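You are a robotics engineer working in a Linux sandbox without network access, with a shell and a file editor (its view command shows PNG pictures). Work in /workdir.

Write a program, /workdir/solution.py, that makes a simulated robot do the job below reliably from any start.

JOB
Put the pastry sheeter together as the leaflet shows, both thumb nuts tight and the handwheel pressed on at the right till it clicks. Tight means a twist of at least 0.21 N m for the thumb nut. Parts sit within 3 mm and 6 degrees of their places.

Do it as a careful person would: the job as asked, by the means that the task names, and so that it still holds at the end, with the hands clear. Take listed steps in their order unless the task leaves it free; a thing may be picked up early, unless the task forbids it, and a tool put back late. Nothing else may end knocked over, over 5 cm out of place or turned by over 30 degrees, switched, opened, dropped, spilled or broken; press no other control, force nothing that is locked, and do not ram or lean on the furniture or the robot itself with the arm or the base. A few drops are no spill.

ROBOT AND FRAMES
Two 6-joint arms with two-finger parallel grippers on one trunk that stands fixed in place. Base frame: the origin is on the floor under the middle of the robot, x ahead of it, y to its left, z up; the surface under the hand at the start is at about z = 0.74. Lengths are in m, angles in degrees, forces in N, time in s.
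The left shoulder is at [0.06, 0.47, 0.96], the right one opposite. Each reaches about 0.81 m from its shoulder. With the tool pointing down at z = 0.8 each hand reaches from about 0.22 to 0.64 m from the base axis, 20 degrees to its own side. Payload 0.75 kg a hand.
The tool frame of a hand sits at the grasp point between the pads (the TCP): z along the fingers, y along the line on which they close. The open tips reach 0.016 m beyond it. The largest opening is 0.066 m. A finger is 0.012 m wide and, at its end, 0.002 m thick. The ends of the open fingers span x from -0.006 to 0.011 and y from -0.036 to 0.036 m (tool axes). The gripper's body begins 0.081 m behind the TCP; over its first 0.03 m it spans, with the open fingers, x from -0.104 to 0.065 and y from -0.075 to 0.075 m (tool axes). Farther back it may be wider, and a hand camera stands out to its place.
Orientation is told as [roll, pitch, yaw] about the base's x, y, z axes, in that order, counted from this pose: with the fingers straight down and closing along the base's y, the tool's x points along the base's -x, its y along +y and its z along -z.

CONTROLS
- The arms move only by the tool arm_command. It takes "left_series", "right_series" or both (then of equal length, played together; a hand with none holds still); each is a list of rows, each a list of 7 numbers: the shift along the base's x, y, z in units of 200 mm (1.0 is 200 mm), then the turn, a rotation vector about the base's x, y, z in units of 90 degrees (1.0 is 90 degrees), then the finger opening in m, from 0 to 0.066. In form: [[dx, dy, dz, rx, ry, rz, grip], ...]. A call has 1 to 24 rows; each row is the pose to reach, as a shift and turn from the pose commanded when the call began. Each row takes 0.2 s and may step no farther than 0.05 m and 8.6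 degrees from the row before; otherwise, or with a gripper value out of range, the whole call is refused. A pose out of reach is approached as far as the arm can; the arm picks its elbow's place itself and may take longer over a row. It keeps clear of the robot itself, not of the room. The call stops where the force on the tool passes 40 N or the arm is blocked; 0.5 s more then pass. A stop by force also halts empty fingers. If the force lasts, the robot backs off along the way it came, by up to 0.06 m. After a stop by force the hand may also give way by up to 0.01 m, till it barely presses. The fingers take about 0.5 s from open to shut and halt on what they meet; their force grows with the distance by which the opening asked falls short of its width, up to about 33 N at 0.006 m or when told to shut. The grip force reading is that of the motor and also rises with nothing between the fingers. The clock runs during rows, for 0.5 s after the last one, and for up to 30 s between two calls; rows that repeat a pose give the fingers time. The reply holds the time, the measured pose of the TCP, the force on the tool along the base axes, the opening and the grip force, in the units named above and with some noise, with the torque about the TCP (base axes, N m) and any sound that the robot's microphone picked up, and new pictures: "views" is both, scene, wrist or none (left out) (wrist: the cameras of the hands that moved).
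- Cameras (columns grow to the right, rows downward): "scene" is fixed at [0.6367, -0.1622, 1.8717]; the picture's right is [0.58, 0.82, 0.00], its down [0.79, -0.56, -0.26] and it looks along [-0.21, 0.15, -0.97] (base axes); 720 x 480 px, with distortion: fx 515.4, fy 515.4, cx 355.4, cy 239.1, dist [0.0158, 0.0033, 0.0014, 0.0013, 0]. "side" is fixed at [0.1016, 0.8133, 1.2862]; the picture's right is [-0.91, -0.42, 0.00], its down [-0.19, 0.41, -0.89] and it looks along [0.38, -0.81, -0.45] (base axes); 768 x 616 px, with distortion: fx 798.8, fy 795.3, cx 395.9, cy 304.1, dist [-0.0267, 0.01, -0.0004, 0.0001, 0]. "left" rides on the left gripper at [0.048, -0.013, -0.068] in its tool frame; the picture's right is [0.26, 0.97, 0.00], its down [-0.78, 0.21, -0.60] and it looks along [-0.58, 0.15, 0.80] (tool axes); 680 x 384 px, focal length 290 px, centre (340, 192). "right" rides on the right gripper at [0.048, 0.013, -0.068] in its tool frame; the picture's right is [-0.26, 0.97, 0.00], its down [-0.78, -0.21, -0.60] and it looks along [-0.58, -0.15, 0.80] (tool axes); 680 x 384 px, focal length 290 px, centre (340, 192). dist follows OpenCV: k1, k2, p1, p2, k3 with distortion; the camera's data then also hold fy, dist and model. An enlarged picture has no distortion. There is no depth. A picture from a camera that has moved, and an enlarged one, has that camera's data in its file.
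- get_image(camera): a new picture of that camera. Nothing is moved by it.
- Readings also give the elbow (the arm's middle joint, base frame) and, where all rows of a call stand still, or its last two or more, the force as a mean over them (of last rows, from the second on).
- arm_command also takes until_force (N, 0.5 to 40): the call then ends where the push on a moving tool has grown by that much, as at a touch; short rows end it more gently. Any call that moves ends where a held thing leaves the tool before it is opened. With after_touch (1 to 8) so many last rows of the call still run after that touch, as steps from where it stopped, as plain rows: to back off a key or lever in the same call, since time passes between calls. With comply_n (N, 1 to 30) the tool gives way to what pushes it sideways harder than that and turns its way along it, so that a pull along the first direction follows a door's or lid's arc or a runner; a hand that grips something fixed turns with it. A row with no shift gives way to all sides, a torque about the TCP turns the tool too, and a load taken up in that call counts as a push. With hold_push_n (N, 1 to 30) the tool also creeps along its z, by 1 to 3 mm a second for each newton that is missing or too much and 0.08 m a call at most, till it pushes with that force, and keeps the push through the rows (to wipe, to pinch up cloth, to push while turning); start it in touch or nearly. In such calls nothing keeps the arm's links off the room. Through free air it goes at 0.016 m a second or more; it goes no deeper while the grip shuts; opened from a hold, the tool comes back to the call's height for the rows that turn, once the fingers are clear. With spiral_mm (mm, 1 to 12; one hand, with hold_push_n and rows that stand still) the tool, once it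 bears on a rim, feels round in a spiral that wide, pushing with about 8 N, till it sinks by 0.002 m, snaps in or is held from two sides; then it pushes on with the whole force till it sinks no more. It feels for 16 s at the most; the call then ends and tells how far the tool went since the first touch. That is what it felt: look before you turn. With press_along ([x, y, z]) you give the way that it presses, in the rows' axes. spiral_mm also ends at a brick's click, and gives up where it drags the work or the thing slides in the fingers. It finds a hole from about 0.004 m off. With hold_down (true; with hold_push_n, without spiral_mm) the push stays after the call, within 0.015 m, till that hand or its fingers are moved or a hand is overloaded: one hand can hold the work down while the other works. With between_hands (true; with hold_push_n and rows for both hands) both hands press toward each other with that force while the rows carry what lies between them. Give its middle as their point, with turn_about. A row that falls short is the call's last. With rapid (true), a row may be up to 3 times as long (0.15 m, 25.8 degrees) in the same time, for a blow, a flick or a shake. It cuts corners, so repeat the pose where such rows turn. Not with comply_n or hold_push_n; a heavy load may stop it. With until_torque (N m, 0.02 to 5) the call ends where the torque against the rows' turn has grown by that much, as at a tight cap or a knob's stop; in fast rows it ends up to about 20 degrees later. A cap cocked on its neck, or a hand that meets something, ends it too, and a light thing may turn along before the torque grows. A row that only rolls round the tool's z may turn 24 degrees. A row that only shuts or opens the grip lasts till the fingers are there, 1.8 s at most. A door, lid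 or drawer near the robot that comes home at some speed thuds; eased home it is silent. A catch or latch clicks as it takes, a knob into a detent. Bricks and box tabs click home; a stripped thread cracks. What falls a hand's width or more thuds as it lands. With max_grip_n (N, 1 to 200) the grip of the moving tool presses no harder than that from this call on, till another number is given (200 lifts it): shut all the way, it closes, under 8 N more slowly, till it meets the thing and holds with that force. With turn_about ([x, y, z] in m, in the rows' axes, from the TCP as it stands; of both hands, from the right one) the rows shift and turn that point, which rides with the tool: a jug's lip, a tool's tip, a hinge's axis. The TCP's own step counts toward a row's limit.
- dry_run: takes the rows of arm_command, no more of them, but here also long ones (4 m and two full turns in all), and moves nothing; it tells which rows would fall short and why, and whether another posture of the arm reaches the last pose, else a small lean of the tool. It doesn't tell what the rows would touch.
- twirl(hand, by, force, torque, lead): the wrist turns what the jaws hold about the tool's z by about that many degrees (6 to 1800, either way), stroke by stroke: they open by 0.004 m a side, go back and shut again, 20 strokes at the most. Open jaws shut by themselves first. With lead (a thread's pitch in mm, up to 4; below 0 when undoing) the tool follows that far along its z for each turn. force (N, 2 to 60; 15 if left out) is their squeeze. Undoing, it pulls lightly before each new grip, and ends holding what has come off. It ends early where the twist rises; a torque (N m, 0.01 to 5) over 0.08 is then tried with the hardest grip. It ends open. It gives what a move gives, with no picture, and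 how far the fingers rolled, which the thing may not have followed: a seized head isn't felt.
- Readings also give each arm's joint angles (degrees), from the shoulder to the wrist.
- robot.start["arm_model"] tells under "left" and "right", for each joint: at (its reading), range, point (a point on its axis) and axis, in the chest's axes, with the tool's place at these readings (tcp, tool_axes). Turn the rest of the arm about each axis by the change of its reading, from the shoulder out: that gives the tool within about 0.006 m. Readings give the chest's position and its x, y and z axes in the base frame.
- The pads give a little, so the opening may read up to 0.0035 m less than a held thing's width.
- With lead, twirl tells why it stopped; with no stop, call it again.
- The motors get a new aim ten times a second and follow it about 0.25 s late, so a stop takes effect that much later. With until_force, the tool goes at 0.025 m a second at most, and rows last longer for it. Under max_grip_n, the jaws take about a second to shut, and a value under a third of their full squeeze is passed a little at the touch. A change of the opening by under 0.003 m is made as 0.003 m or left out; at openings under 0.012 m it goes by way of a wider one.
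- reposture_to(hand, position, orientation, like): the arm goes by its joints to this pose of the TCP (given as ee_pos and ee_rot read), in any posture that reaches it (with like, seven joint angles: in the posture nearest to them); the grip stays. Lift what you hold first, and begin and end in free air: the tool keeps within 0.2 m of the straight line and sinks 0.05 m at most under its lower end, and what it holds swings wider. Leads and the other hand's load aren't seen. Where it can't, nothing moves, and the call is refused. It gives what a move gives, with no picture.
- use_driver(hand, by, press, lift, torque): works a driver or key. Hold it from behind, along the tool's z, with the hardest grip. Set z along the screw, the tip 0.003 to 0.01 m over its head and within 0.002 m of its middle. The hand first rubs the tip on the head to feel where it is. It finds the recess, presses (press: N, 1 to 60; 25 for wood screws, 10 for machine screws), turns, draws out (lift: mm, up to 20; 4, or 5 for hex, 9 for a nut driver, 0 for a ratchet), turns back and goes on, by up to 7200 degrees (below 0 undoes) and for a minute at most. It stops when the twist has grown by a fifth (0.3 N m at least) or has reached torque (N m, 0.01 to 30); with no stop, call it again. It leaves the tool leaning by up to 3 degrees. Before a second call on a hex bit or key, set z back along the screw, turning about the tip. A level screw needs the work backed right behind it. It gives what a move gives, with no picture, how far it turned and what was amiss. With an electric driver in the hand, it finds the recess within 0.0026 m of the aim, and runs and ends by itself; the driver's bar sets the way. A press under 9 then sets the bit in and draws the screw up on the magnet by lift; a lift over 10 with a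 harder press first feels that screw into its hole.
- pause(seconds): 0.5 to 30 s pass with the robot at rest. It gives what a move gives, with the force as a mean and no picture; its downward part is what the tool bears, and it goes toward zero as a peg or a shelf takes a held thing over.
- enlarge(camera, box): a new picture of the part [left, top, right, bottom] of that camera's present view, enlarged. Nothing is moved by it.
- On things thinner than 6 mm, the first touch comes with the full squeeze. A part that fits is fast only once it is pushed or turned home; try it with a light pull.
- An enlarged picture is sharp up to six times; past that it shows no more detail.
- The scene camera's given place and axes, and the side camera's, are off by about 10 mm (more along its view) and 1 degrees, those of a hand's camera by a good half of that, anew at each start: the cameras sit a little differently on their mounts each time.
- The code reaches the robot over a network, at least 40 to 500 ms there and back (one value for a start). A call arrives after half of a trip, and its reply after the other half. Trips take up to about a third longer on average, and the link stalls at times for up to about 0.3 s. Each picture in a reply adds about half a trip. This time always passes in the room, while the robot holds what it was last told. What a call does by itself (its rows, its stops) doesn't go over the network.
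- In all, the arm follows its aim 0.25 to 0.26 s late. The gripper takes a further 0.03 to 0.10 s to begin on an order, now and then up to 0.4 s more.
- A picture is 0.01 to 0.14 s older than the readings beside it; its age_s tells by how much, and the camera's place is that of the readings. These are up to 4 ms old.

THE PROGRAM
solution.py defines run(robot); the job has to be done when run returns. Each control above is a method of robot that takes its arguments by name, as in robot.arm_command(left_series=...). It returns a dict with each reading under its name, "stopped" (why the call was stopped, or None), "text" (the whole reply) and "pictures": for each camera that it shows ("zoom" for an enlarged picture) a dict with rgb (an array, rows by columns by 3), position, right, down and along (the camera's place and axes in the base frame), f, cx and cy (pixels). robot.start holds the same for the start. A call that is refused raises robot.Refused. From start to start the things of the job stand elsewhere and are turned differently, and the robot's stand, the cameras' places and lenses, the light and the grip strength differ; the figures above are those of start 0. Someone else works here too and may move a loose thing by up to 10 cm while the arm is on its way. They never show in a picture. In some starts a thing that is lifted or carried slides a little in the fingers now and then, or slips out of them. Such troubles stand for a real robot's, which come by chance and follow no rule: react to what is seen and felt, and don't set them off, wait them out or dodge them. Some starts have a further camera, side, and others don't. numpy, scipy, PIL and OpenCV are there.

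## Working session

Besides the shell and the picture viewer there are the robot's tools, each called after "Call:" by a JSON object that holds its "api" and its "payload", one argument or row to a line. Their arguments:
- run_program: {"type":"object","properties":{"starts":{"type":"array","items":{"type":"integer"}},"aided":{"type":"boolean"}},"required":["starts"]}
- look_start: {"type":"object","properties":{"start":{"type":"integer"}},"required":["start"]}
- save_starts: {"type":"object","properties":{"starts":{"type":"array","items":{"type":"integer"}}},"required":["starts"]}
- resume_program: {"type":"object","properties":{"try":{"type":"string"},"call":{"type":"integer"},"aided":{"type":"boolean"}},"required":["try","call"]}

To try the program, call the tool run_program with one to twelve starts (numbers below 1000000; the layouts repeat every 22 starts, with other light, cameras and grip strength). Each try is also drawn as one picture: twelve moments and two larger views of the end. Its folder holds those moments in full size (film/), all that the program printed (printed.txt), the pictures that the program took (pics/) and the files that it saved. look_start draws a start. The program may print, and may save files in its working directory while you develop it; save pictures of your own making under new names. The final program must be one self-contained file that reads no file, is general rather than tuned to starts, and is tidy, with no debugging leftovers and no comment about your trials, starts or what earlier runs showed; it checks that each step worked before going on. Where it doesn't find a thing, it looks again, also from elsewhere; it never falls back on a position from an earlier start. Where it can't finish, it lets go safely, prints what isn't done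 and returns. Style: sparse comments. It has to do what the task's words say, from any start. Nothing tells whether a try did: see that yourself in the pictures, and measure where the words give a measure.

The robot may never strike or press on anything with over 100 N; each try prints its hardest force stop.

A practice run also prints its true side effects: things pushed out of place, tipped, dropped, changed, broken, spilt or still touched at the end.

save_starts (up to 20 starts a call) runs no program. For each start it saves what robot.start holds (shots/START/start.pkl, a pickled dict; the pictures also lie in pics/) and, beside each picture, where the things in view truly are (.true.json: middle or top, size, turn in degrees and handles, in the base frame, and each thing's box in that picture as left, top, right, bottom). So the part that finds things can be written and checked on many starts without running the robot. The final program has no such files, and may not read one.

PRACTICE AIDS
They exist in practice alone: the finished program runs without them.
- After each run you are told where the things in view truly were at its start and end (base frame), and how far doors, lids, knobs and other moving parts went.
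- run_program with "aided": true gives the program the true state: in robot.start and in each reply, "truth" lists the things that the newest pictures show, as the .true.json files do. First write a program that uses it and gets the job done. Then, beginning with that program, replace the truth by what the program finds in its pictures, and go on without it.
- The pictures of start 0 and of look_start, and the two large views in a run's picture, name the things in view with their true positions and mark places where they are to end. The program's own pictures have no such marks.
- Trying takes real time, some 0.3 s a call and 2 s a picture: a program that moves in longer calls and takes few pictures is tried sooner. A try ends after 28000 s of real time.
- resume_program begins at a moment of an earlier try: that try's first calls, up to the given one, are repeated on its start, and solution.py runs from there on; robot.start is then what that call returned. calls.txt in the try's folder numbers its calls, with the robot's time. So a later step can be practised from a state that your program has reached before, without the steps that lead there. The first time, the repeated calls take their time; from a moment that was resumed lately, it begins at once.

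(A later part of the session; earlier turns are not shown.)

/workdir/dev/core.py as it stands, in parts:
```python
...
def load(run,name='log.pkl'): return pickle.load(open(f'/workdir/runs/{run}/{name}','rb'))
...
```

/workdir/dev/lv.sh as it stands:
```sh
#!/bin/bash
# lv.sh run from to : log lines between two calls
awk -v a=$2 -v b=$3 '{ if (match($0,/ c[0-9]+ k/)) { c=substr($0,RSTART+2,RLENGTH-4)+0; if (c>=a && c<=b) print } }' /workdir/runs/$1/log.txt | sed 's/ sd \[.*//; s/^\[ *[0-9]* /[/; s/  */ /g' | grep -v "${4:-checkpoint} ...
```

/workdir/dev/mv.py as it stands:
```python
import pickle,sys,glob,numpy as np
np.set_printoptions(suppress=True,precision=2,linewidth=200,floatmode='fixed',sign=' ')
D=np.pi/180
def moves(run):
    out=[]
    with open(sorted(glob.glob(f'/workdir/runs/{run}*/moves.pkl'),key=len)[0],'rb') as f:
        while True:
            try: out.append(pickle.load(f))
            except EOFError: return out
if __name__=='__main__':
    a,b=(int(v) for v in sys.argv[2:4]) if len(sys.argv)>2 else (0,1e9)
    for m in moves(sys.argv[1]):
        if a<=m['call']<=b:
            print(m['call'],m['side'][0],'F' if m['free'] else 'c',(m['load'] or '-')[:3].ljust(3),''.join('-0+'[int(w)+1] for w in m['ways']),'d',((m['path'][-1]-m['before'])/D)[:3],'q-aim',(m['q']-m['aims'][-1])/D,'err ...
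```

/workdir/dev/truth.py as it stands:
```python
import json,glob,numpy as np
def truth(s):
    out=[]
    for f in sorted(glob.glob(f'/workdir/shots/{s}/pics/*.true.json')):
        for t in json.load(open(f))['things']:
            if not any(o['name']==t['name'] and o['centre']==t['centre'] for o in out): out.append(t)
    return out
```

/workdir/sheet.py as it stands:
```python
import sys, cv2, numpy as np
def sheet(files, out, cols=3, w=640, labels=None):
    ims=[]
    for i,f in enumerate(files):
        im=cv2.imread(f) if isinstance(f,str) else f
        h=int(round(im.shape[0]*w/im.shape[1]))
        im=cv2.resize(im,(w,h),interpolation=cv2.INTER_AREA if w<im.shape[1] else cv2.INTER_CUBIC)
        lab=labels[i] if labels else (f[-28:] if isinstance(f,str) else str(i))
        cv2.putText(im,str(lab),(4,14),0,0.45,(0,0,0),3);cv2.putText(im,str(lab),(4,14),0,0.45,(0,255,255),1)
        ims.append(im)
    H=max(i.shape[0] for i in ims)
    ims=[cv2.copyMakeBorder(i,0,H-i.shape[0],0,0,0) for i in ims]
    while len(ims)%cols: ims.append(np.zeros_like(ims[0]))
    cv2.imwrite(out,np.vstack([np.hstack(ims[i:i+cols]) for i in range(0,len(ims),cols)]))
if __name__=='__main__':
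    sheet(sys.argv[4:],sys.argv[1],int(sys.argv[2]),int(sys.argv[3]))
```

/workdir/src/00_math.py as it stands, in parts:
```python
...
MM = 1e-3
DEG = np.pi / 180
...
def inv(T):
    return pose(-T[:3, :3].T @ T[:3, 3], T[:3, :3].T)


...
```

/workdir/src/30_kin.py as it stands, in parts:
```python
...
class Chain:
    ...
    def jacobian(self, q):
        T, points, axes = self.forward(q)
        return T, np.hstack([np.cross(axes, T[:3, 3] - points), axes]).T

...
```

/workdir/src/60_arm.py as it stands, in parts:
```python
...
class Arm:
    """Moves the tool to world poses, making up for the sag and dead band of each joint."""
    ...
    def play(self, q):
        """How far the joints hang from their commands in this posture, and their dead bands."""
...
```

View /workdir/v/a.png

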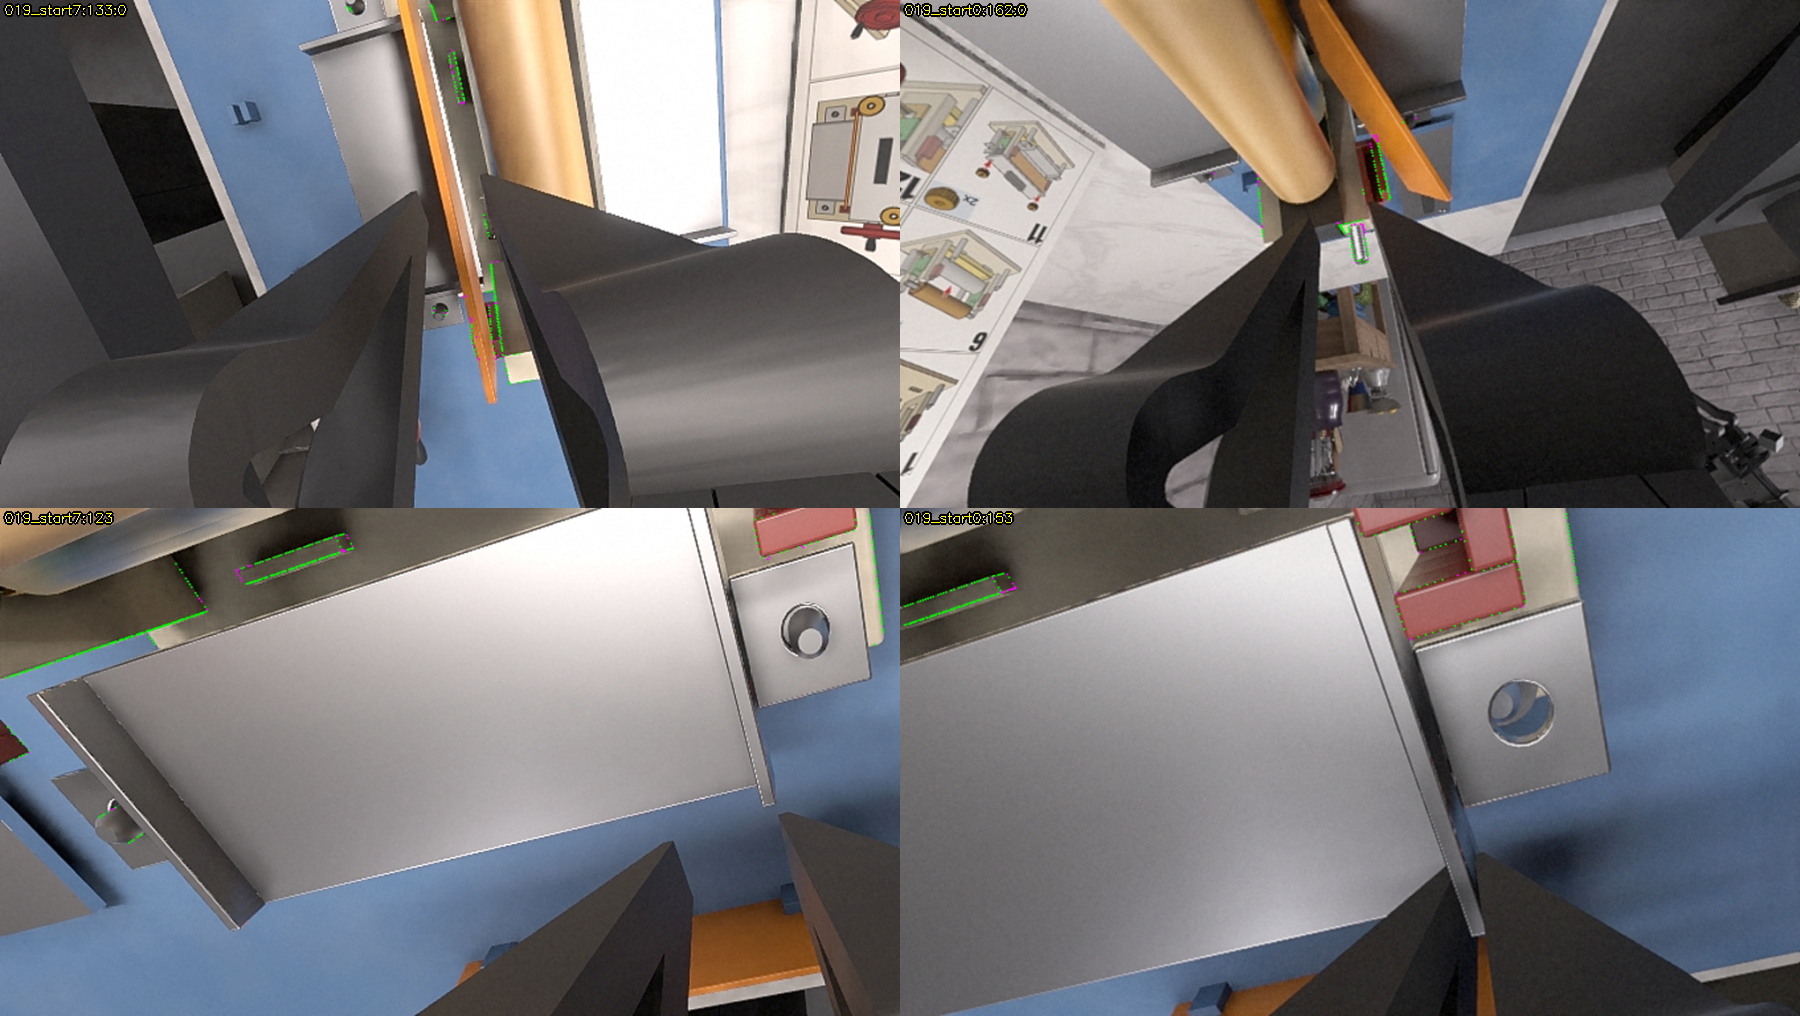

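```bash
cd /workdir; grep -n "== \|TROUBLE\| ! " runs/019_start0/log.txt | sed 's/^[0-9]*:\[ *[0-9]* /[/' | cut -c1-130 | awk 'NR<75' | uniq -f2 | head -60
```

```text
[c70 k31] == flour pan
[c79 k35] TROUBLE the right arm cannot go straight there
[c80 k35] == flour pan
[c81 k35]    ! arm_command stopped in row 7 (right hand): the force on the tool passed its limit at 40 N (the readings are from af
[c81 k35] TROUBLE the right arm was stopped: stopped in row 7 (right hand): the force on the tool passed its limit at 40 N (the re
[c82 k35] == flour pan
[c85 k37] TROUBLE the right arm cannot go straight there
[c86 k37] == flour pan
[c105 k42] TROUBLE the right arm cannot go straight there
[c106 k42] == flour pan
[c109 k44] TROUBLE the right arm cannot go straight there
[c110 k44] == flour pan
[c134 k50]    ! arm_command stopped in row 2 (right hand): the force on the tool passed its limit at 40 N (the readings are from a
[c134 k50] TROUBLE the right arm was stopped: stopped in row 2 (right hand): the force on the tool passed its limit at 40 N (the r
[c135 k50] == flour pan
[c136 k50]    ! arm_command stopped in row 5 (right hand): the force on the tool passed its limit at 40 N (the readings are from a
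[c136 k50] TROUBLE the right arm was stopped: stopped in row 5 (right hand): the force on the tool passed its limit at 40 N (the r
[c137 k50] == left lower bearing
[c138 k50]    ! arm_command stopped in row 5 (right hand): the force on the tool passed its limit at 40 N (the readings are from a
[c138 k50] TROUBLE the right arm was stopped: stopped in row 5 (right hand): the force on the tool passed its limit at 40 N (the r
[c139 k50] == left lower bearing
[c171 k57] == right lower bearing
[c214 k66] == steel roller
[c234 k72] == left gap block
[c287 k84] TROUBLE the left gap block does not enter
[c288 k84] == left gap block
[c304 k88] == right gap block
[c328 k94] == wooden roller
[c344 k100] == left top block
[c366 k106] == right top block
[c369 k107] TROUBLE the top block is no longer where it was
[c370 k107] == right top block
[c379 k110] TROUBLE the top block is no longer where it was
[c380 k110] == right top block
[c389 k113] TROUBLE the top block is no longer where it was
[c390 k113] == right top block
[c399 k116] TROUBLE the top block is no longer where it was
[c400 k116] == right top block
[c409 k119] TROUBLE the top block is no longer where it was
[c410 k119] == right top block
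[c419 k122] TROUBLE the top block is no longer where it was
[c420 k122] == right top block
[c429 k125] TROUBLE the top block is no longer where it was
[c430 k125] == right top block
[c439 k128] TROUBLE the top block is no longer where it was
[c440 k128] == back dough table
[c452 k130]    ! arm_command stopped in row 6 (right hand): the held thing left the tool; the commanded pose is now the measured o
[c452 k130] TROUBLE the right arm was stopped: stopped in row 6 (right hand): the held thing left the tool; the commanded pose is 
[c453 k130] == back dough table
[c483 k138]    ! arm_command stopped in row 21 (right hand): the force on the tool passed its limit at 40 N (the readings are from
[c483 k138] TROUBLE the right arm was stopped: stopped in row 21 (right hand): the force on the tool passed its limit at 40 N (the
[c484 k138] == back dough table
[c494 k139] TROUBLE the right arm cannot go straight there
[c495 k139] == back dough table
[c497 k140] TROUBLE the dough table is no longer where it was
[c498 k140] == back dough table
[c521 k146] == front dough table
[c546 k155] == finger guard
[c577 k163] == bridge plate
[c588 k167] TROUBLE the sheeter cannot be made out from the hand
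```

```bash
cd /workdir; dev/lv.sh 019_start0 234 304 "checkpoint\|feel" 120 | head -60; python3 dev/mv.py 019_start0 246 262;  python3 dev/mv.py 019_start0 286 300
```

```text
[c234 k70] sight left wrong 0.5 score 0.83 n 992 [-0.55 0.35 0.59 -0.06 -0.02 0.03]
[c234 k71] inspect steel roller 0.82 n 262 [ 0.3 -1.1 0.36 -0.74 0.94 -0.11]
[c234 k72] == left gap block
[c234 k72] plan left gap block: left g164 w21 cost 0.8 via 0 tilt [30, 30] open 34 rel 2 
[c238 k72] recheck gap block 0.85 0.85 n 355 p=[-62.6 422.4 -0.4] r=[ 0.2 -0.2 69.7] by [-0.69 0.13 -0.26]
[c238 k72] identify 0.84 rank 2.04 vs 2.05 p=[-62.6 422.4 -0.4] r=[ 0.2 -0.2 69.6]
[c241 k73] at grasp [-0.16 -0.44 1.05 -0.12 0.27 0.01]
[c242 k73] shut 19.9 of 20.7 force 32.8 [ 0.38 -0.64 0.94 -0.1 0.07 -0.09]
[c245 k74] plan left gap block: left g384 w21 cost 0.6 via 0 tilt [30] open 34 rel 2 
[c249 k75] sight left wrong 0.6 score 0.79 n 867 [-0.74 -0.63 0.8 0.17 -0.14 0.04]
[c250 k76] above [ 6.31 0.93 78.32 -0.1 -1.39 -0.06]
[c251 k76] peck [ 4.15 -2.22 67.33 -0.18 -1.82 -0.12]
[c253 k76] above [-0.26 -1.16 72.04 0.27 -0.71 -0.55]
[c254 k76] peck [ 3.18 -0.95 66.32 -0.66 -1.31 0.37]
[c257 k77] sight left wrong 0.6 score 0.77 n 926 [-0.9 -0.29 0.52 0.06 -0.13 0.08]
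[c258 k78] above [ 1.91 -3.18 75.68 -0.16 -1.25 -0.43]
[c259 k78] peck [ 4.52 -1.21 67.36 -0.5 -1.66 -0.05]
[c261 k78] above [ 1.8 -2.75 76.53 -0.49 -0.95 0.17]
[c262 k78] peck [ 5.39 -1.77 67.51 -0.58 -1.45 0. ]
[c265 k79] sight left wrong 0.6 score 0.79 n 908 [-0.74 -0.65 0.88 0.13 -0.15 0.04]
[c266 k80] above [ 2.14 0.95 75.56 0.08 -0.55 -0.08]
[c267 k80] peck [ 4.16 -3.18 67.81 -0.12 -1.55 -0.8 ]
[c269 k80] above [ 0.62 -1.32 75.6 -0.01 -0.76 0.07]
[c270 k80] peck [ 4.87 -2.43 67.79 -0.62 -1.55 -0.21]
[c273 k81] sight left wrong 0.6 score 0.79 n 906 [-0.79 -0.36 0.7 0.11 -0.07 0.05]
[c274 k82] above [ 3.83 -0.18 75.62 -0.27 -0.77 0.07]
[c275 k82] peck [ 4.85 -2.75 67.57 -0.54 -1.67 -0.3 ]
[c277 k82] above [ 0.62 -1.58 74.22 -0.18 -0.67 -0.08]
[c278 k82] peck [ 4.02 -2.9 67.43 -0.86 -1.48 0.2 ]
[c281 k83] sight left wrong 0.6 score 0.78 n 966 [-0.73 -0.42 0.5 0.07 -0.18 0.05]
[c282 k84] above [ 2.38 -3.01 76.23 -0.49 -0.83 0.1 ]
[c283 k84] peck [ 6.3 -1.35 67.44 -0.25 -1.95 -0.26]
[c285 k84] above [ 3.02 -3.52 76.87 -0.75 -1.23 0.04]
[c286 k84] peck [ 5.61 -1.78 67.36 -0.59 -1.63 -0.27]
[c287 k84] TROUBLE the left gap block does not enter
[c288 k84] == left gap block
[c288 k84] plan left gap block: left g384 w21 cost 0.6 via 0 tilt [30] open 34 rel 2 
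[c291 k85] sight left wrong 0.6 score 0.76 n 919 [-0.34 -0.42 0.63 0.12 -0.02 0.03]
[c292 k86] above [ 3.17 1.07 77.64 -0.33 -0.63 0.04]
[c293 k86] peck [ 1.05 -0.3 65.81 0.01 -0.75 -0.37]
[c295 k86] above [-0.62 -1.13 75.92 -0.24 -0.33 -0.11]
[c296 k86] peck [ 1.11 0.75 63.85 -0.32 -0.45 0.13]
[c297 k86] down 0 [ 0.13 0.13 5.17 -0.19 -0.3 -0.14]
[c298 k86] down 5 [ 0.69 -0.07 4.87 -0.27 -0.31 0.11]
[c299 k86] down 12 [ 0.73 -0.08 -0.75 -0.27 -0.62 0.11]
[c304 k86] sight left wrong 0.6 score 0.78 n 1224 [-0.77 -0.49 0.48 0.09 -0.17 0.09]
[c304 k87] inspect left gap block 0.81 n 448 [ 0.14 -0.42 -0.77 0.18 0.45 0.15]
[c304 k88] == right gap block
[c304 k88] plan right gap block: left g161 w21 cost 7.1 via 0 tilt [60, 60] open 34 rel 2 
247 l F gap 0+0000 d [51.54 -7.81 -7.18] q-aim [ 0.14  1.04 -0.30 -0.38  0.00  0.52] err [ 0.05  0.04 -0.49] mm [ 4.01 -0.87  4.35]
250 l F gap -+++-- d [-0.24  0.37  1.34] q-aim [ 0.23  0.97 -0.82 -0.62  0.03  0.54] err [-0.21 -0.04 -0.25] mm [ 5.46  1.00  4.05]
251 l c gap ++++-+ d [ 0.21  0.72  1.58] q-aim [-0.01  0.61 -0.54 -1.41 -0.39  0.65] err [ 0.28 -0.39  0.16] mm [ 3.04 -2.08  5.99]
252 l c gap ---++- d [-0.29 -0.58 -2.17] q-aim [ 0.28  3.35  0.70 -0.98 -0.96  0.90] err [-0.03 -0.01 -0.19] mm [ 4.79 -0.26  3.74]
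253 l F gap ++++0- d [ 0.04  0.27  0.89] q-aim [-0.01  0.83  0.27 -0.77 -0.83  0.74] err [ 0.28 -0.17  0.96] mm [-0.63 -1.28 -2.16]
254 l c gap -+++-+ d [-0.28  0.85  0.39] q-aim [ 0.35  0.50 -0.14 -0.79 -0.34  0.69] err [ 0.04 -0.50  0.34] mm [ 2.46 -0.66  5.06]
255 l c gap ---++- d [-0.04 -0.45 -2.39] q-aim [ 0.13  3.08  1.02 -0.88 -0.94  0.91] err [-0.17 -0.28  0.05] mm [ 4.48  1.20  4.73]
258 l F gap ++++-- d [ 0.09  0.48  0.80] q-aim [ 0.04  0.81  0.01 -0.97 -0.60  1.01] err [ 0.33 -0.19  0.48] mm [ 1.14 -3.00  1.46]
259 l c gap -+++-+ d [-0.33  0.87  0.86] q-aim [ 0.35  0.45 -0.06 -1.11 -0.58  0.50] err [ 0.04 -0.51  0.30] mm [ 3.51 -0.89  6.04]
260 l c gap ---++- d [-0.04 -0.46 -2.31] q-aim [ 0.14  3.12  0.91 -0.60 -0.89  0.43] err [-0.17 -0.22 -0.10] mm [ 4.20  0.23  4.71]
261 l F gap ++++0+ d [ 0.17  0.51  0.77] q-aim [-0.06  0.81 -0.22 -0.66 -0.47  0.61] err [ 0.23 -0.15  0.13] mm [ 1.21 -2.48  2.36]
262 l c gap -+++-0 d [-0.23  0.83  1.21] q-aim [ 0.27  0.71 -0.67 -0.79 -0.18  0.74] err [-0.04 -0.22 -0.34] mm [ 4.51 -1.41  6.24]
286 l c gap -+++-0 d [-0.17  0.84  1.16] q-aim [ 0.26  0.55 -0.28 -1.09 -0.60  0.61] err [-0.06 -0.33 -0.03] mm [ 4.62 -1.36  6.05]
287 l c gap +--++- d [ 0.06 -0.63 -2.00] q-aim [-0.03  3.19  0.65 -0.78 -0.60  0.76] err [ 0.18 -0.13 -0.39] mm [ 2.43 -3.04  5.14]
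289 l F gap 0+0000 d [-0.05 -0.05  0.41] q-aim [-0.01  0.25  0.33  0.37  0.24 -0.17] err [-0.07 -0.63 -0.07] mm [ 0.35 -0.65  6.81]
292 l F gap -++--+ d [-0.04  1.05  0.83] q-aim [ 0.06  0.58 -0.27  0.18  0.22 -0.07] err [-0.26 -0.26 -0.02] mm [ 2.78  1.28  3.52]
293 l c gap +++--+ d [ 0.26  0.95  1.36] q-aim [-0.14  0.29  0.01 -0.24  0.16 -0.08] err [ 0.08 -0.52  0.26] mm [ 0.59 -0.23  4.68]
294 l c gap ---++- d [-0.08 -0.46 -2.26] q-aim [ 0.27  2.83  0.95 -0.22 -0.22  0.36] err [-0.05 -0.47 -0.09] mm [ 0.88 -0.44  5.61]
295 l F gap +++--+ d [ 0.05  0.73  0.80] q-aim [-0.09  0.46  0.13  0.12  0.14  0.18] err [ 0.13 -0.35  0.38] mm [-0.73 -1.02  1.84]
296 l c gap -++--+ d [-0.13  1.07  0.91] q-aim [ 0.21  0.37  0.13  0.05  0.00  0.25] err [-0.11 -0.41  0.35] mm [ 0.83  0.93  2.77]
297 l c gap 0++--+ d [ 0.11  4.61  3.98] q-aim [ 0.02  0.28  0.14  0.15  0.16 -0.06] err [-0.03 -0.51  0.38] mm [-0.05  0.28  3.31]
298 l c gap 0+---+ d [ 0.03  0.93 -0.11] q-aim [ 0.02  0.02  0.91  0.41  0.88 -0.20] err [-0.03 -0.77 -0.11] mm [ 0.55  0.06  8.02]
299 l c gap 0++--+ d [ 0.03  1.40  0.39] q-aim [ 0.09 -0.25 -0.00 -0.01  0.64  0.18] err [ 0.04 -1.04  0.24] mm [ 0.34  0.09  9.33]
300 l c gap 000000 d [ 0.00  0.00  0.00] q-aim [ 0.04  2.02  0.45 -0.00  0.11  0.12] err [-0.01 -0.04  0.05] mm [-0.10 -0.02  0.09]
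```

```bash
cd /workdir; dev/lv.sh 019_start0 440 521 "checkpoint" 150 | head -70
```

```text
[c440 k128] == back dough table
[c440 k128] plan back dough table: right g155 w2 cost 5.7 via 0 tilt [20, 20] open 16 rel 1 
[c446 k128] recheck dough table 0.79 0.79 n 556 p=[ -0.4 -299.9 -0.2] r=[ 0.2 -0.5 -0.3] by [-0.33 -0.41 0.64]
[c447 k129] at grasp [-0.48 -1.96 0.06 -0.15 0.18 -0.14]
[c448 k129] shut 2.2 of 2.5 force 33.1 [-1.32 -1.83 -0.95 -0.15 0.18 0.15]
[c451 k129] feel 0.86 n 608 scale 1 [ 0.18 -0.19 0.13 -0.35 0.44 -0.51]
[c451 k130] plan back dough table: right g224 w2 cost 3.5 via 0 tilt [21] open 16 rel 1 
[c452 k130] ! arm_command stopped in row 6 (right hand): the held thing left the tool; the commanded pose is now the measured one []
[c452 k130] TROUBLE the right arm was stopped: stopped in row 6 (right hand): the held thing left the tool; the commanded pose is now the measured one
[c453 k130] == back dough table
[c453 k130] plan back dough table: right g224 w2 cost 3.5 via 0 tilt [21] open 16 rel 1 
[c457 k130] feel 0.69 n 890 scale 4 [ 3.6 -1.25 -12.82 2.02 45.53 1.58]
[c457 k131] sight right wrong 0.7 score 0.84 n 570 [-0.39 0.04 0.13 -0.01 0.04 -0.07]
[c458 k132] above [24.07 -4.73 55.38 1.84 -2.97 -1.09]
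[c459 k132] peck [24.35 -4.09 57. 2.32 -4.08 -0.78]
[c461 k132] above [22.97 -4.92 55.17 0.88 -3.84 -0.27]
[c462 k132] peck [24.52 -4.66 56.64 2.19 -3.88 -1.26]
[c465 k132] feel 0.55 n 929 scale 4 [-3.04 -0.96 0.49 -1.27 -1.63 -0.51]
[c465 k133] sight right wrong 0.6 score 0.68 n 44 [-0.62 0.8 -1.11 0.11 -0.09 0.03]
[c466 k134] above [26.29 -7.33 54.92 1.2 -3.65 -1.18]
[c467 k134] peck [26.56 -6.75 55.83 1.66 -4.25 -1.08]
[c469 k134] above [25.6 -6.91 54.71 1.19 -3.66 -0.77]
[c470 k134] peck [26.21 -6.65 55.82 1.73 -4.15 -1. ]
[c473 k134] feel 0.48 n 630 scale 4 [-2.58 -0.83 -0.45 -0.56 -1.91 -0.05]
[c473 k135] sight right wrong 0.6 score 0.72 n 50 [-0.47 0.7 -1.16 0.14 -0.1 0.01]
[c474 k136] above [26.46 -5.89 54.56 1.21 -3.54 -1.03]
[c475 k136] peck [27.28 -5.8 55.52 1.53 -4.14 -1.11]
[c477 k136] above [25.92 -5.91 54.34 0.91 -3.66 -0.76]
[c478 k136] peck [26.39 -5.67 55.6 1.51 -4.25 -0.91]
[c481 k136] feel 0.40 n 586 scale 4 [ 0.29 -0.37 -2.23 -1.37 3.64 -0.11]
[c481 k137] sight right wrong 0.6 score 0.74 n 48 [-0.37 1.18 -1.06 0.11 -0.08 0.04]
[c482 k138] above [27.65 -8.11 59.65 1.69 -3.64 -1.07]
[c483 k138] ! arm_command stopped in row 21 (right hand): the force on the tool passed its limit at 40 N (the readings are from after the stop); the c
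[c483 k138] TROUBLE the right arm was stopped: stopped in row 21 (right hand): the force on the tool passed its limit at 40 N (the readings are from a
[c484 k138] == back dough table
[c484 k138] plan back dough table: right g224 w2 cost 13.9 via 1 tilt [66] open 16 rel 0 p=[ -95. -345. 0.] r=[ 0. 0. 180.]
[c489 k138] feel 0.39 n 633 scale 4 [ 8.35 2.55 16.07 3.81 8.31 -0.09]
[c492 k139] set down [ 1.56 6.3 7.47 -1.06 -0.05 -0.4 ]
[c494 k139] TROUBLE the right arm cannot go straight there
[c495 k139] == back dough table
[c495 k139] plan back dough table: right g155 w2 cost 5.7 via 0 tilt [20, 20] open 16 rel 1 
[c497 k139] recheck dough table 0.05 0.02 n 387 p=[ -89.6 -340.9 8.4] r=[ 0. 1.4 178.7] by [ 4.3 -1.62 -0.25]
[c497 k139] identify 0.10 rank 0.17 vs 0.05 p=[-167.2 -367.4 28.8] r=[-9.6 89.2 9.1]
[c497 k140] TROUBLE the dough table is no longer where it was
[c498 k140] == back dough table
[c498 k140] plan back dough table: right g155 w2 cost 6.1 via 0 tilt [20, 20] open 16 rel 1 
[c500 k140] recheck dough table 0.74 0.74 n 427 p=[ 71.6 -409.8 -0.5] r=[ 0.3 -0.6 -1. ] by [-0.38 -0.99 0.18]
[c505 k141] at grasp [-0.09 0.01 -1.02 0.01 0.16 -0.31]
[c506 k141] shut 2.2 of 2.5 force 33.1 [ 0.05 -0.67 -1.03 0.01 0.16 -0.32]
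[c509 k141] feel 0.84 n 615 scale 1 [ 0.39 -0. -0.23 -0.1 0.55 -0.19]
[c509 k142] plan back dough table: right g224 w2 cost 3.7 via 0 tilt [21] open 16 rel 3 
[c513 k142] feel 0.83 n 615 scale 0.4 [ 0.24 -0.04 0.02 0.09 -0.13 -0.16]
[c513 k143] sight right wrong 0.7 score 0.80 n 384 [ 0. 0.63 0.32 -0.09 -0.09 -0.05]
[c514 k144] above [-1.27 2.09 21.44 0.15 -0.03 -0.26]
[c515 k144] peck [ 0.42 0.7 1.09 0.05 -0.14 -0.48]
[c516 k144] down 0 [-0.3 1.13 1.77 0.42 0.26 -0.43]
[c521 k144] sight right wrong 0.6 score 0.75 n 326 [-0.57 1.18 0.59 -0.19 -0.26 -0.17]
[c521 k145] inspect back dough table 0.82 n 601 [ 0.12 1.03 0.26 -0.04 0.19 -0.49]
[c521 k146] == front dough table
```

```bash
cd /workdir/dev; export OMP_NUM_THREADS=1; cat > t_w.py <<'E'
from core import *
from mv import moves as mvs
class Stub:
    def __init__(s,st): s.start=st
import collections
res=collections.defaultdict(list); A=[];B=[]
for run in sys.argv[1:]:
    d=pickle.load(open(sorted(glob.glob(f'/workdir/runs/{run}/ck_*.pkl'))[0],'rb'))
    arms={s:Arm(Stub(d['start']),s,np.eye(4)) for s in('left','right')}
    for m in mvs(run):
        a=arms[m['side']]; sag,band=a.play(m['q']); T,J=a.chain.jacobian(m['q'])
        A.append((J,m['q']-m['aims'][-1]-sag,m['force']))
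        if not m['free'] or (m['ways'][1:3]==0).any(): continue
        r=m['q']-m['aims'][-1]-sag+m['ways']*band
        res[(run,m['side'],m['load'])].append(np.r_[r/DEG,(J@r)[2]/MM,(J@(a.YIELD*(J.T@np.r_[0,0,-1,0,0,0])))[2]/MM, m['miss'][2]/MM])
for k,v in res.items(): print(k,len(v),np.mean(v,0))
# stiffness: force = (J^-T K d)[:3]
M=np.vstack([np.linalg.inv(J.T)[:3]*d for J,d,f in A]); f=np.concatenate([f for J,d,f in A])
k=least_squares(lambda k:M@k-f,np.full(6,30.),loss='soft_l1').x
print('Kp',k,'yield',1/k/DEG,'res',np.median(np.abs(M@k-f)))
E
python3 t_w.py 019_start7 019_start13
```

```text
('019_start7', 'right', None) 113 [ 0.12 -3.25  2.41 -0.08  0.34  0.09 20.68 -6.04 21.11]
('019_start7', 'left', None) 25 [ 0.05 -0.00  0.03 -0.09 -0.01  0.08  0.06 -3.25 -0.16]
('019_start7', 'right', 'flour pan') 5 [-0.01 -0.09  0.04  0.05 -0.19 -0.12  0.51 -4.06 -0.38]
('019_start7', 'left', 'lower bearing') 1 [ 0.02  0.09 -0.09  0.52  0.06 -0.17 -1.36 -5.78 -0.90]
('019_start7', 'right', 'lower bearing') 1 [-0.01 -0.03  0.30 -0.28 -0.38  0.22 -0.92 -4.56 -1.67]
('019_start7', 'left', 'steel roller') 1 [ 0.05  0.55  0.34  0.31 -0.01 -0.04 -8.99 -6.99 -5.61]
('019_start7', 'left', 'gap block') 2 [ 0.01  0.02 -0.01  0.06  0.12  0.18 -0.20 -6.02  1.40]
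('019_start7', 'left', 'wooden roller') 1 [-0.04  0.08  0.57  0.26  0.10 -0.13 -4.88 -6.92 -3.49]
('019_start7', 'left', 'top block') 1 [-0.08  0.20 -0.30  0.07  0.34  0.09 -0.49 -5.61  4.94]
('019_start7', 'right', 'top block') 3 [ 0.02  0.08 -0.12  0.08 -0.02 -0.05 -0.03 -4.32 -0.27]
('019_start7', 'right', 'dough table') 2 [ 0.08  0.06  0.19 -0.20  0.03  0.13 -1.50 -4.34 -1.74]
('019_start7', 'right', 'finger guard') 6 [ 0.02 -0.05  0.07 -0.03 -0.13 -0.10  0.08 -4.77 -0.38]
('019_start7', 'left', 'bridge plate') 1 [ 0.06  0.40  0.20 -0.19  0.10  0.01 -6.03 -6.65 -0.52]
('019_start13', 'right', None) 12 [-0.10  0.12 -0.18  0.01  0.04 -0.09 -0.11 -4.11  0.18]
('019_start13', 'left', None) 39 [ -0.07  -5.39  -3.83   9.12   7.12 -35.31  38.99  -2.86  36.98]
('019_start13', 'right', 'flour pan') 2 [-0.18 -0.35 -0.32 -0.09  0.26  0.26  5.65 -6.43  7.20]
('019_start13', 'left', 'lower bearing') 3 [ 0.10  0.14  0.17  0.07 -0.11  0.14 -2.54 -6.41 -0.75]
('019_start13', 'left', 'gap block') 2 [ 0.11 -0.42  0.71  0.00 -0.14  0.29  0.13 -5.73  0.44]
('019_start13', 'left', 'wooden roller') 1 [ 0.12  0.67 -0.14 -0.17  0.24  0.24 -6.37 -5.76 -1.67]
('019_start13', 'left', 'top block') 1 [ 0.12 -0.17  0.13 -0.09  0.16  0.29  0.70 -4.59  0.28]
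Kp [-0.85  9.01  7.59 -3.95  5.56 -0.76] yield [-67.37   6.36   7.54 -14.51  10.30 -74.94] res 2.0314424945376865
```

```bash
cd /workdir/dev; export OMP_NUM_THREADS=1; sed -i "s/^        A.append((J,m\['q'\]-m\['aims'\]\[-1\]-sag,m\['force'\]))/        if np.abs(m['q']-m['aims'][-1]-sag).max()>2.2*DEG: continue\n        A.append((J,m['q']-m['aims'][-1]-sag,m['force']))/" t_w.py; python3 t_w.py 019_start7 | tail -1;  python3 t_w.py 019_start13 | tail -1; ls ../runs/018*/ | head -30; python3 - <<'E'
from mv import *
for m in moves('019_start7')[150:170]: print(m['call'],m['side'][0],''.join('-0+'[int(w)+1] for w in m['ways']),(m['q']-m['aims'][-1])/D,m['force'],(m['q']/D).round())
E
```

```text
Kp [ 38.41  53.35  79.15 -43.51 -25.82  -2.12] yield [  1.49   1.07   0.72  -1.32  -2.22 -27.06] res 1.3514649518601145
Kp [ 35.87  47.96  44.61   2.96 -22.48 -34.92] yield [ 1.60  1.19  1.28 19.34 -2.55 -1.64] res 2.013968628663098
../runs/018_start0/:
calls.txt
film.png
fr.pkl
log.txt
printed.txt
solution.py

../runs/018_start12/:
calls.txt
film.png
fr.pkl
log.txt
printed.txt
solution.py

../runs/018_start7/:
calls.txt
film.png
fr.pkl
log.txt
printed.txt
solution.py
307 r 0-+--+ [ 0.34 -4.37  3.62  0.97  2.61 -0.85] [1.5, 6.4, -4.4] [  80.00   43.00   69.00  -26.00   23.00 -146.00]
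309 r -++--+ [ 0.19 -1.30 -0.13  1.09  1.12 -1.14] [-1.3, -4.2, 2.3] [  79.00   49.00   67.00  -27.00   21.00 -145.00]
312 r -+-+-- [ 0.56 -8.15  6.67  0.05  1.76  0.24] [-2.3, -11.3, 4.5] [  79.00   50.00   65.00  -28.00   21.00 -144.00]
313 r -+-0-0 [ 0.62 -8.48  7.13  0.03  1.35  0.13] [-1.0, -5.5, 4.0] [  79.00   50.00   66.00  -28.00   20.00 -144.00]
314 r -+-+-- [ 0.65 -8.44  7.04 -0.06  1.75  0.48] [-1.5, -8.2, 3.3] [  79.00   50.00   65.00  -28.00   21.00 -144.00]
315 r -+-0-- [ 0.66 -8.32  6.77  0.54  1.98 -0.09] [-1.1, -10.4, 5.0] [  79.00   50.00   65.00  -28.00   21.00 -145.00]
316 r -+---+ [ 0.67 -8.41  6.90  0.28  1.73 -0.16] [-1.8, -11.0, 4.2] [  79.00   50.00   65.00  -28.00   21.00 -144.00]
318 r 0-+--+ [ 0.43 -3.91  2.41  2.24  3.73 -1.99] [2.3, 11.5, -3.6] [  80.00   43.00   70.00  -26.00   23.00 -146.00]
320 r -++--+ [ 0.24 -1.37 -0.31  0.79  1.21 -0.72] [-0.2, 0.5, 2.7] [  79.00   49.00   67.00  -28.00   21.00 -144.00]
323 r -+-+-- [ 0.56 -8.22  6.73  0.39  1.70 -0.00] [-0.9, -1.2, 3.0] [  79.00   50.00   65.00  -28.00   21.00 -144.00]
324 r -+---0 [ 0.66 -8.53  7.07  0.70  2.11 -0.19] [-2.1, -8.0, 4.2] [  80.00   50.00   65.00  -29.00   21.00 -144.00]
325 r -+-0-- [ 0.79 -8.65  7.26 -0.13  2.15  0.80] [-2.1, -10.8, 5.7] [  80.00   50.00   65.00  -29.00   21.00 -143.00]
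326 r -+-+-- [ 0.80 -8.77  7.47  0.03  1.91  0.33] [-2.0, -9.7, 5.6] [  80.00   50.00   66.00  -29.00   21.00 -144.00]
327 r -+-0-- [ 0.67 -8.73  7.36  0.71  1.53 -0.26] [-1.1, -10.9, 4.2] [  80.00   50.00   65.00  -28.00   21.00 -144.00]
329 r 0-+--+ [ 0.47 -4.45  3.09  2.28  3.83 -2.10] [1.5, 12.1, -2.6] [  80.00   43.00   70.00  -27.00   24.00 -145.00]
332 r --++++ [ 0.18  1.07 -0.16 -0.02  0.03 -0.61] [4.5, -1.2, 1.7] [-30.00 -39.00 128.00   0.00  65.00  -0.00]
333 l ++-+-+ [-0.13  0.12  0.73 -0.53  0.32 -0.18] [-7.2, 1.7, 2.8] [ 13.00  36.00  89.00  38.00  53.00  82.00]
335 l ++-+-- [-0.18  0.22  0.89 -0.07  0.04  0.09] [-7.2, 2.5, 2.9] [ 14.00  41.00  89.00  41.00  48.00  79.00]
337 l 0---++ [-0.01  3.07  0.52 -0.22  0.03 -0.22] [4.6, -2.1, -6.8] [ 14.00  37.00  88.00  38.00  52.00  83.00]
339 l 0+0000 [-0.03  0.46  0.99  0.21  0.23 -0.22] [-3.5, 4.1, -0.5] [  51.00   40.00   67.00   11.00   40.00  133.00]
```

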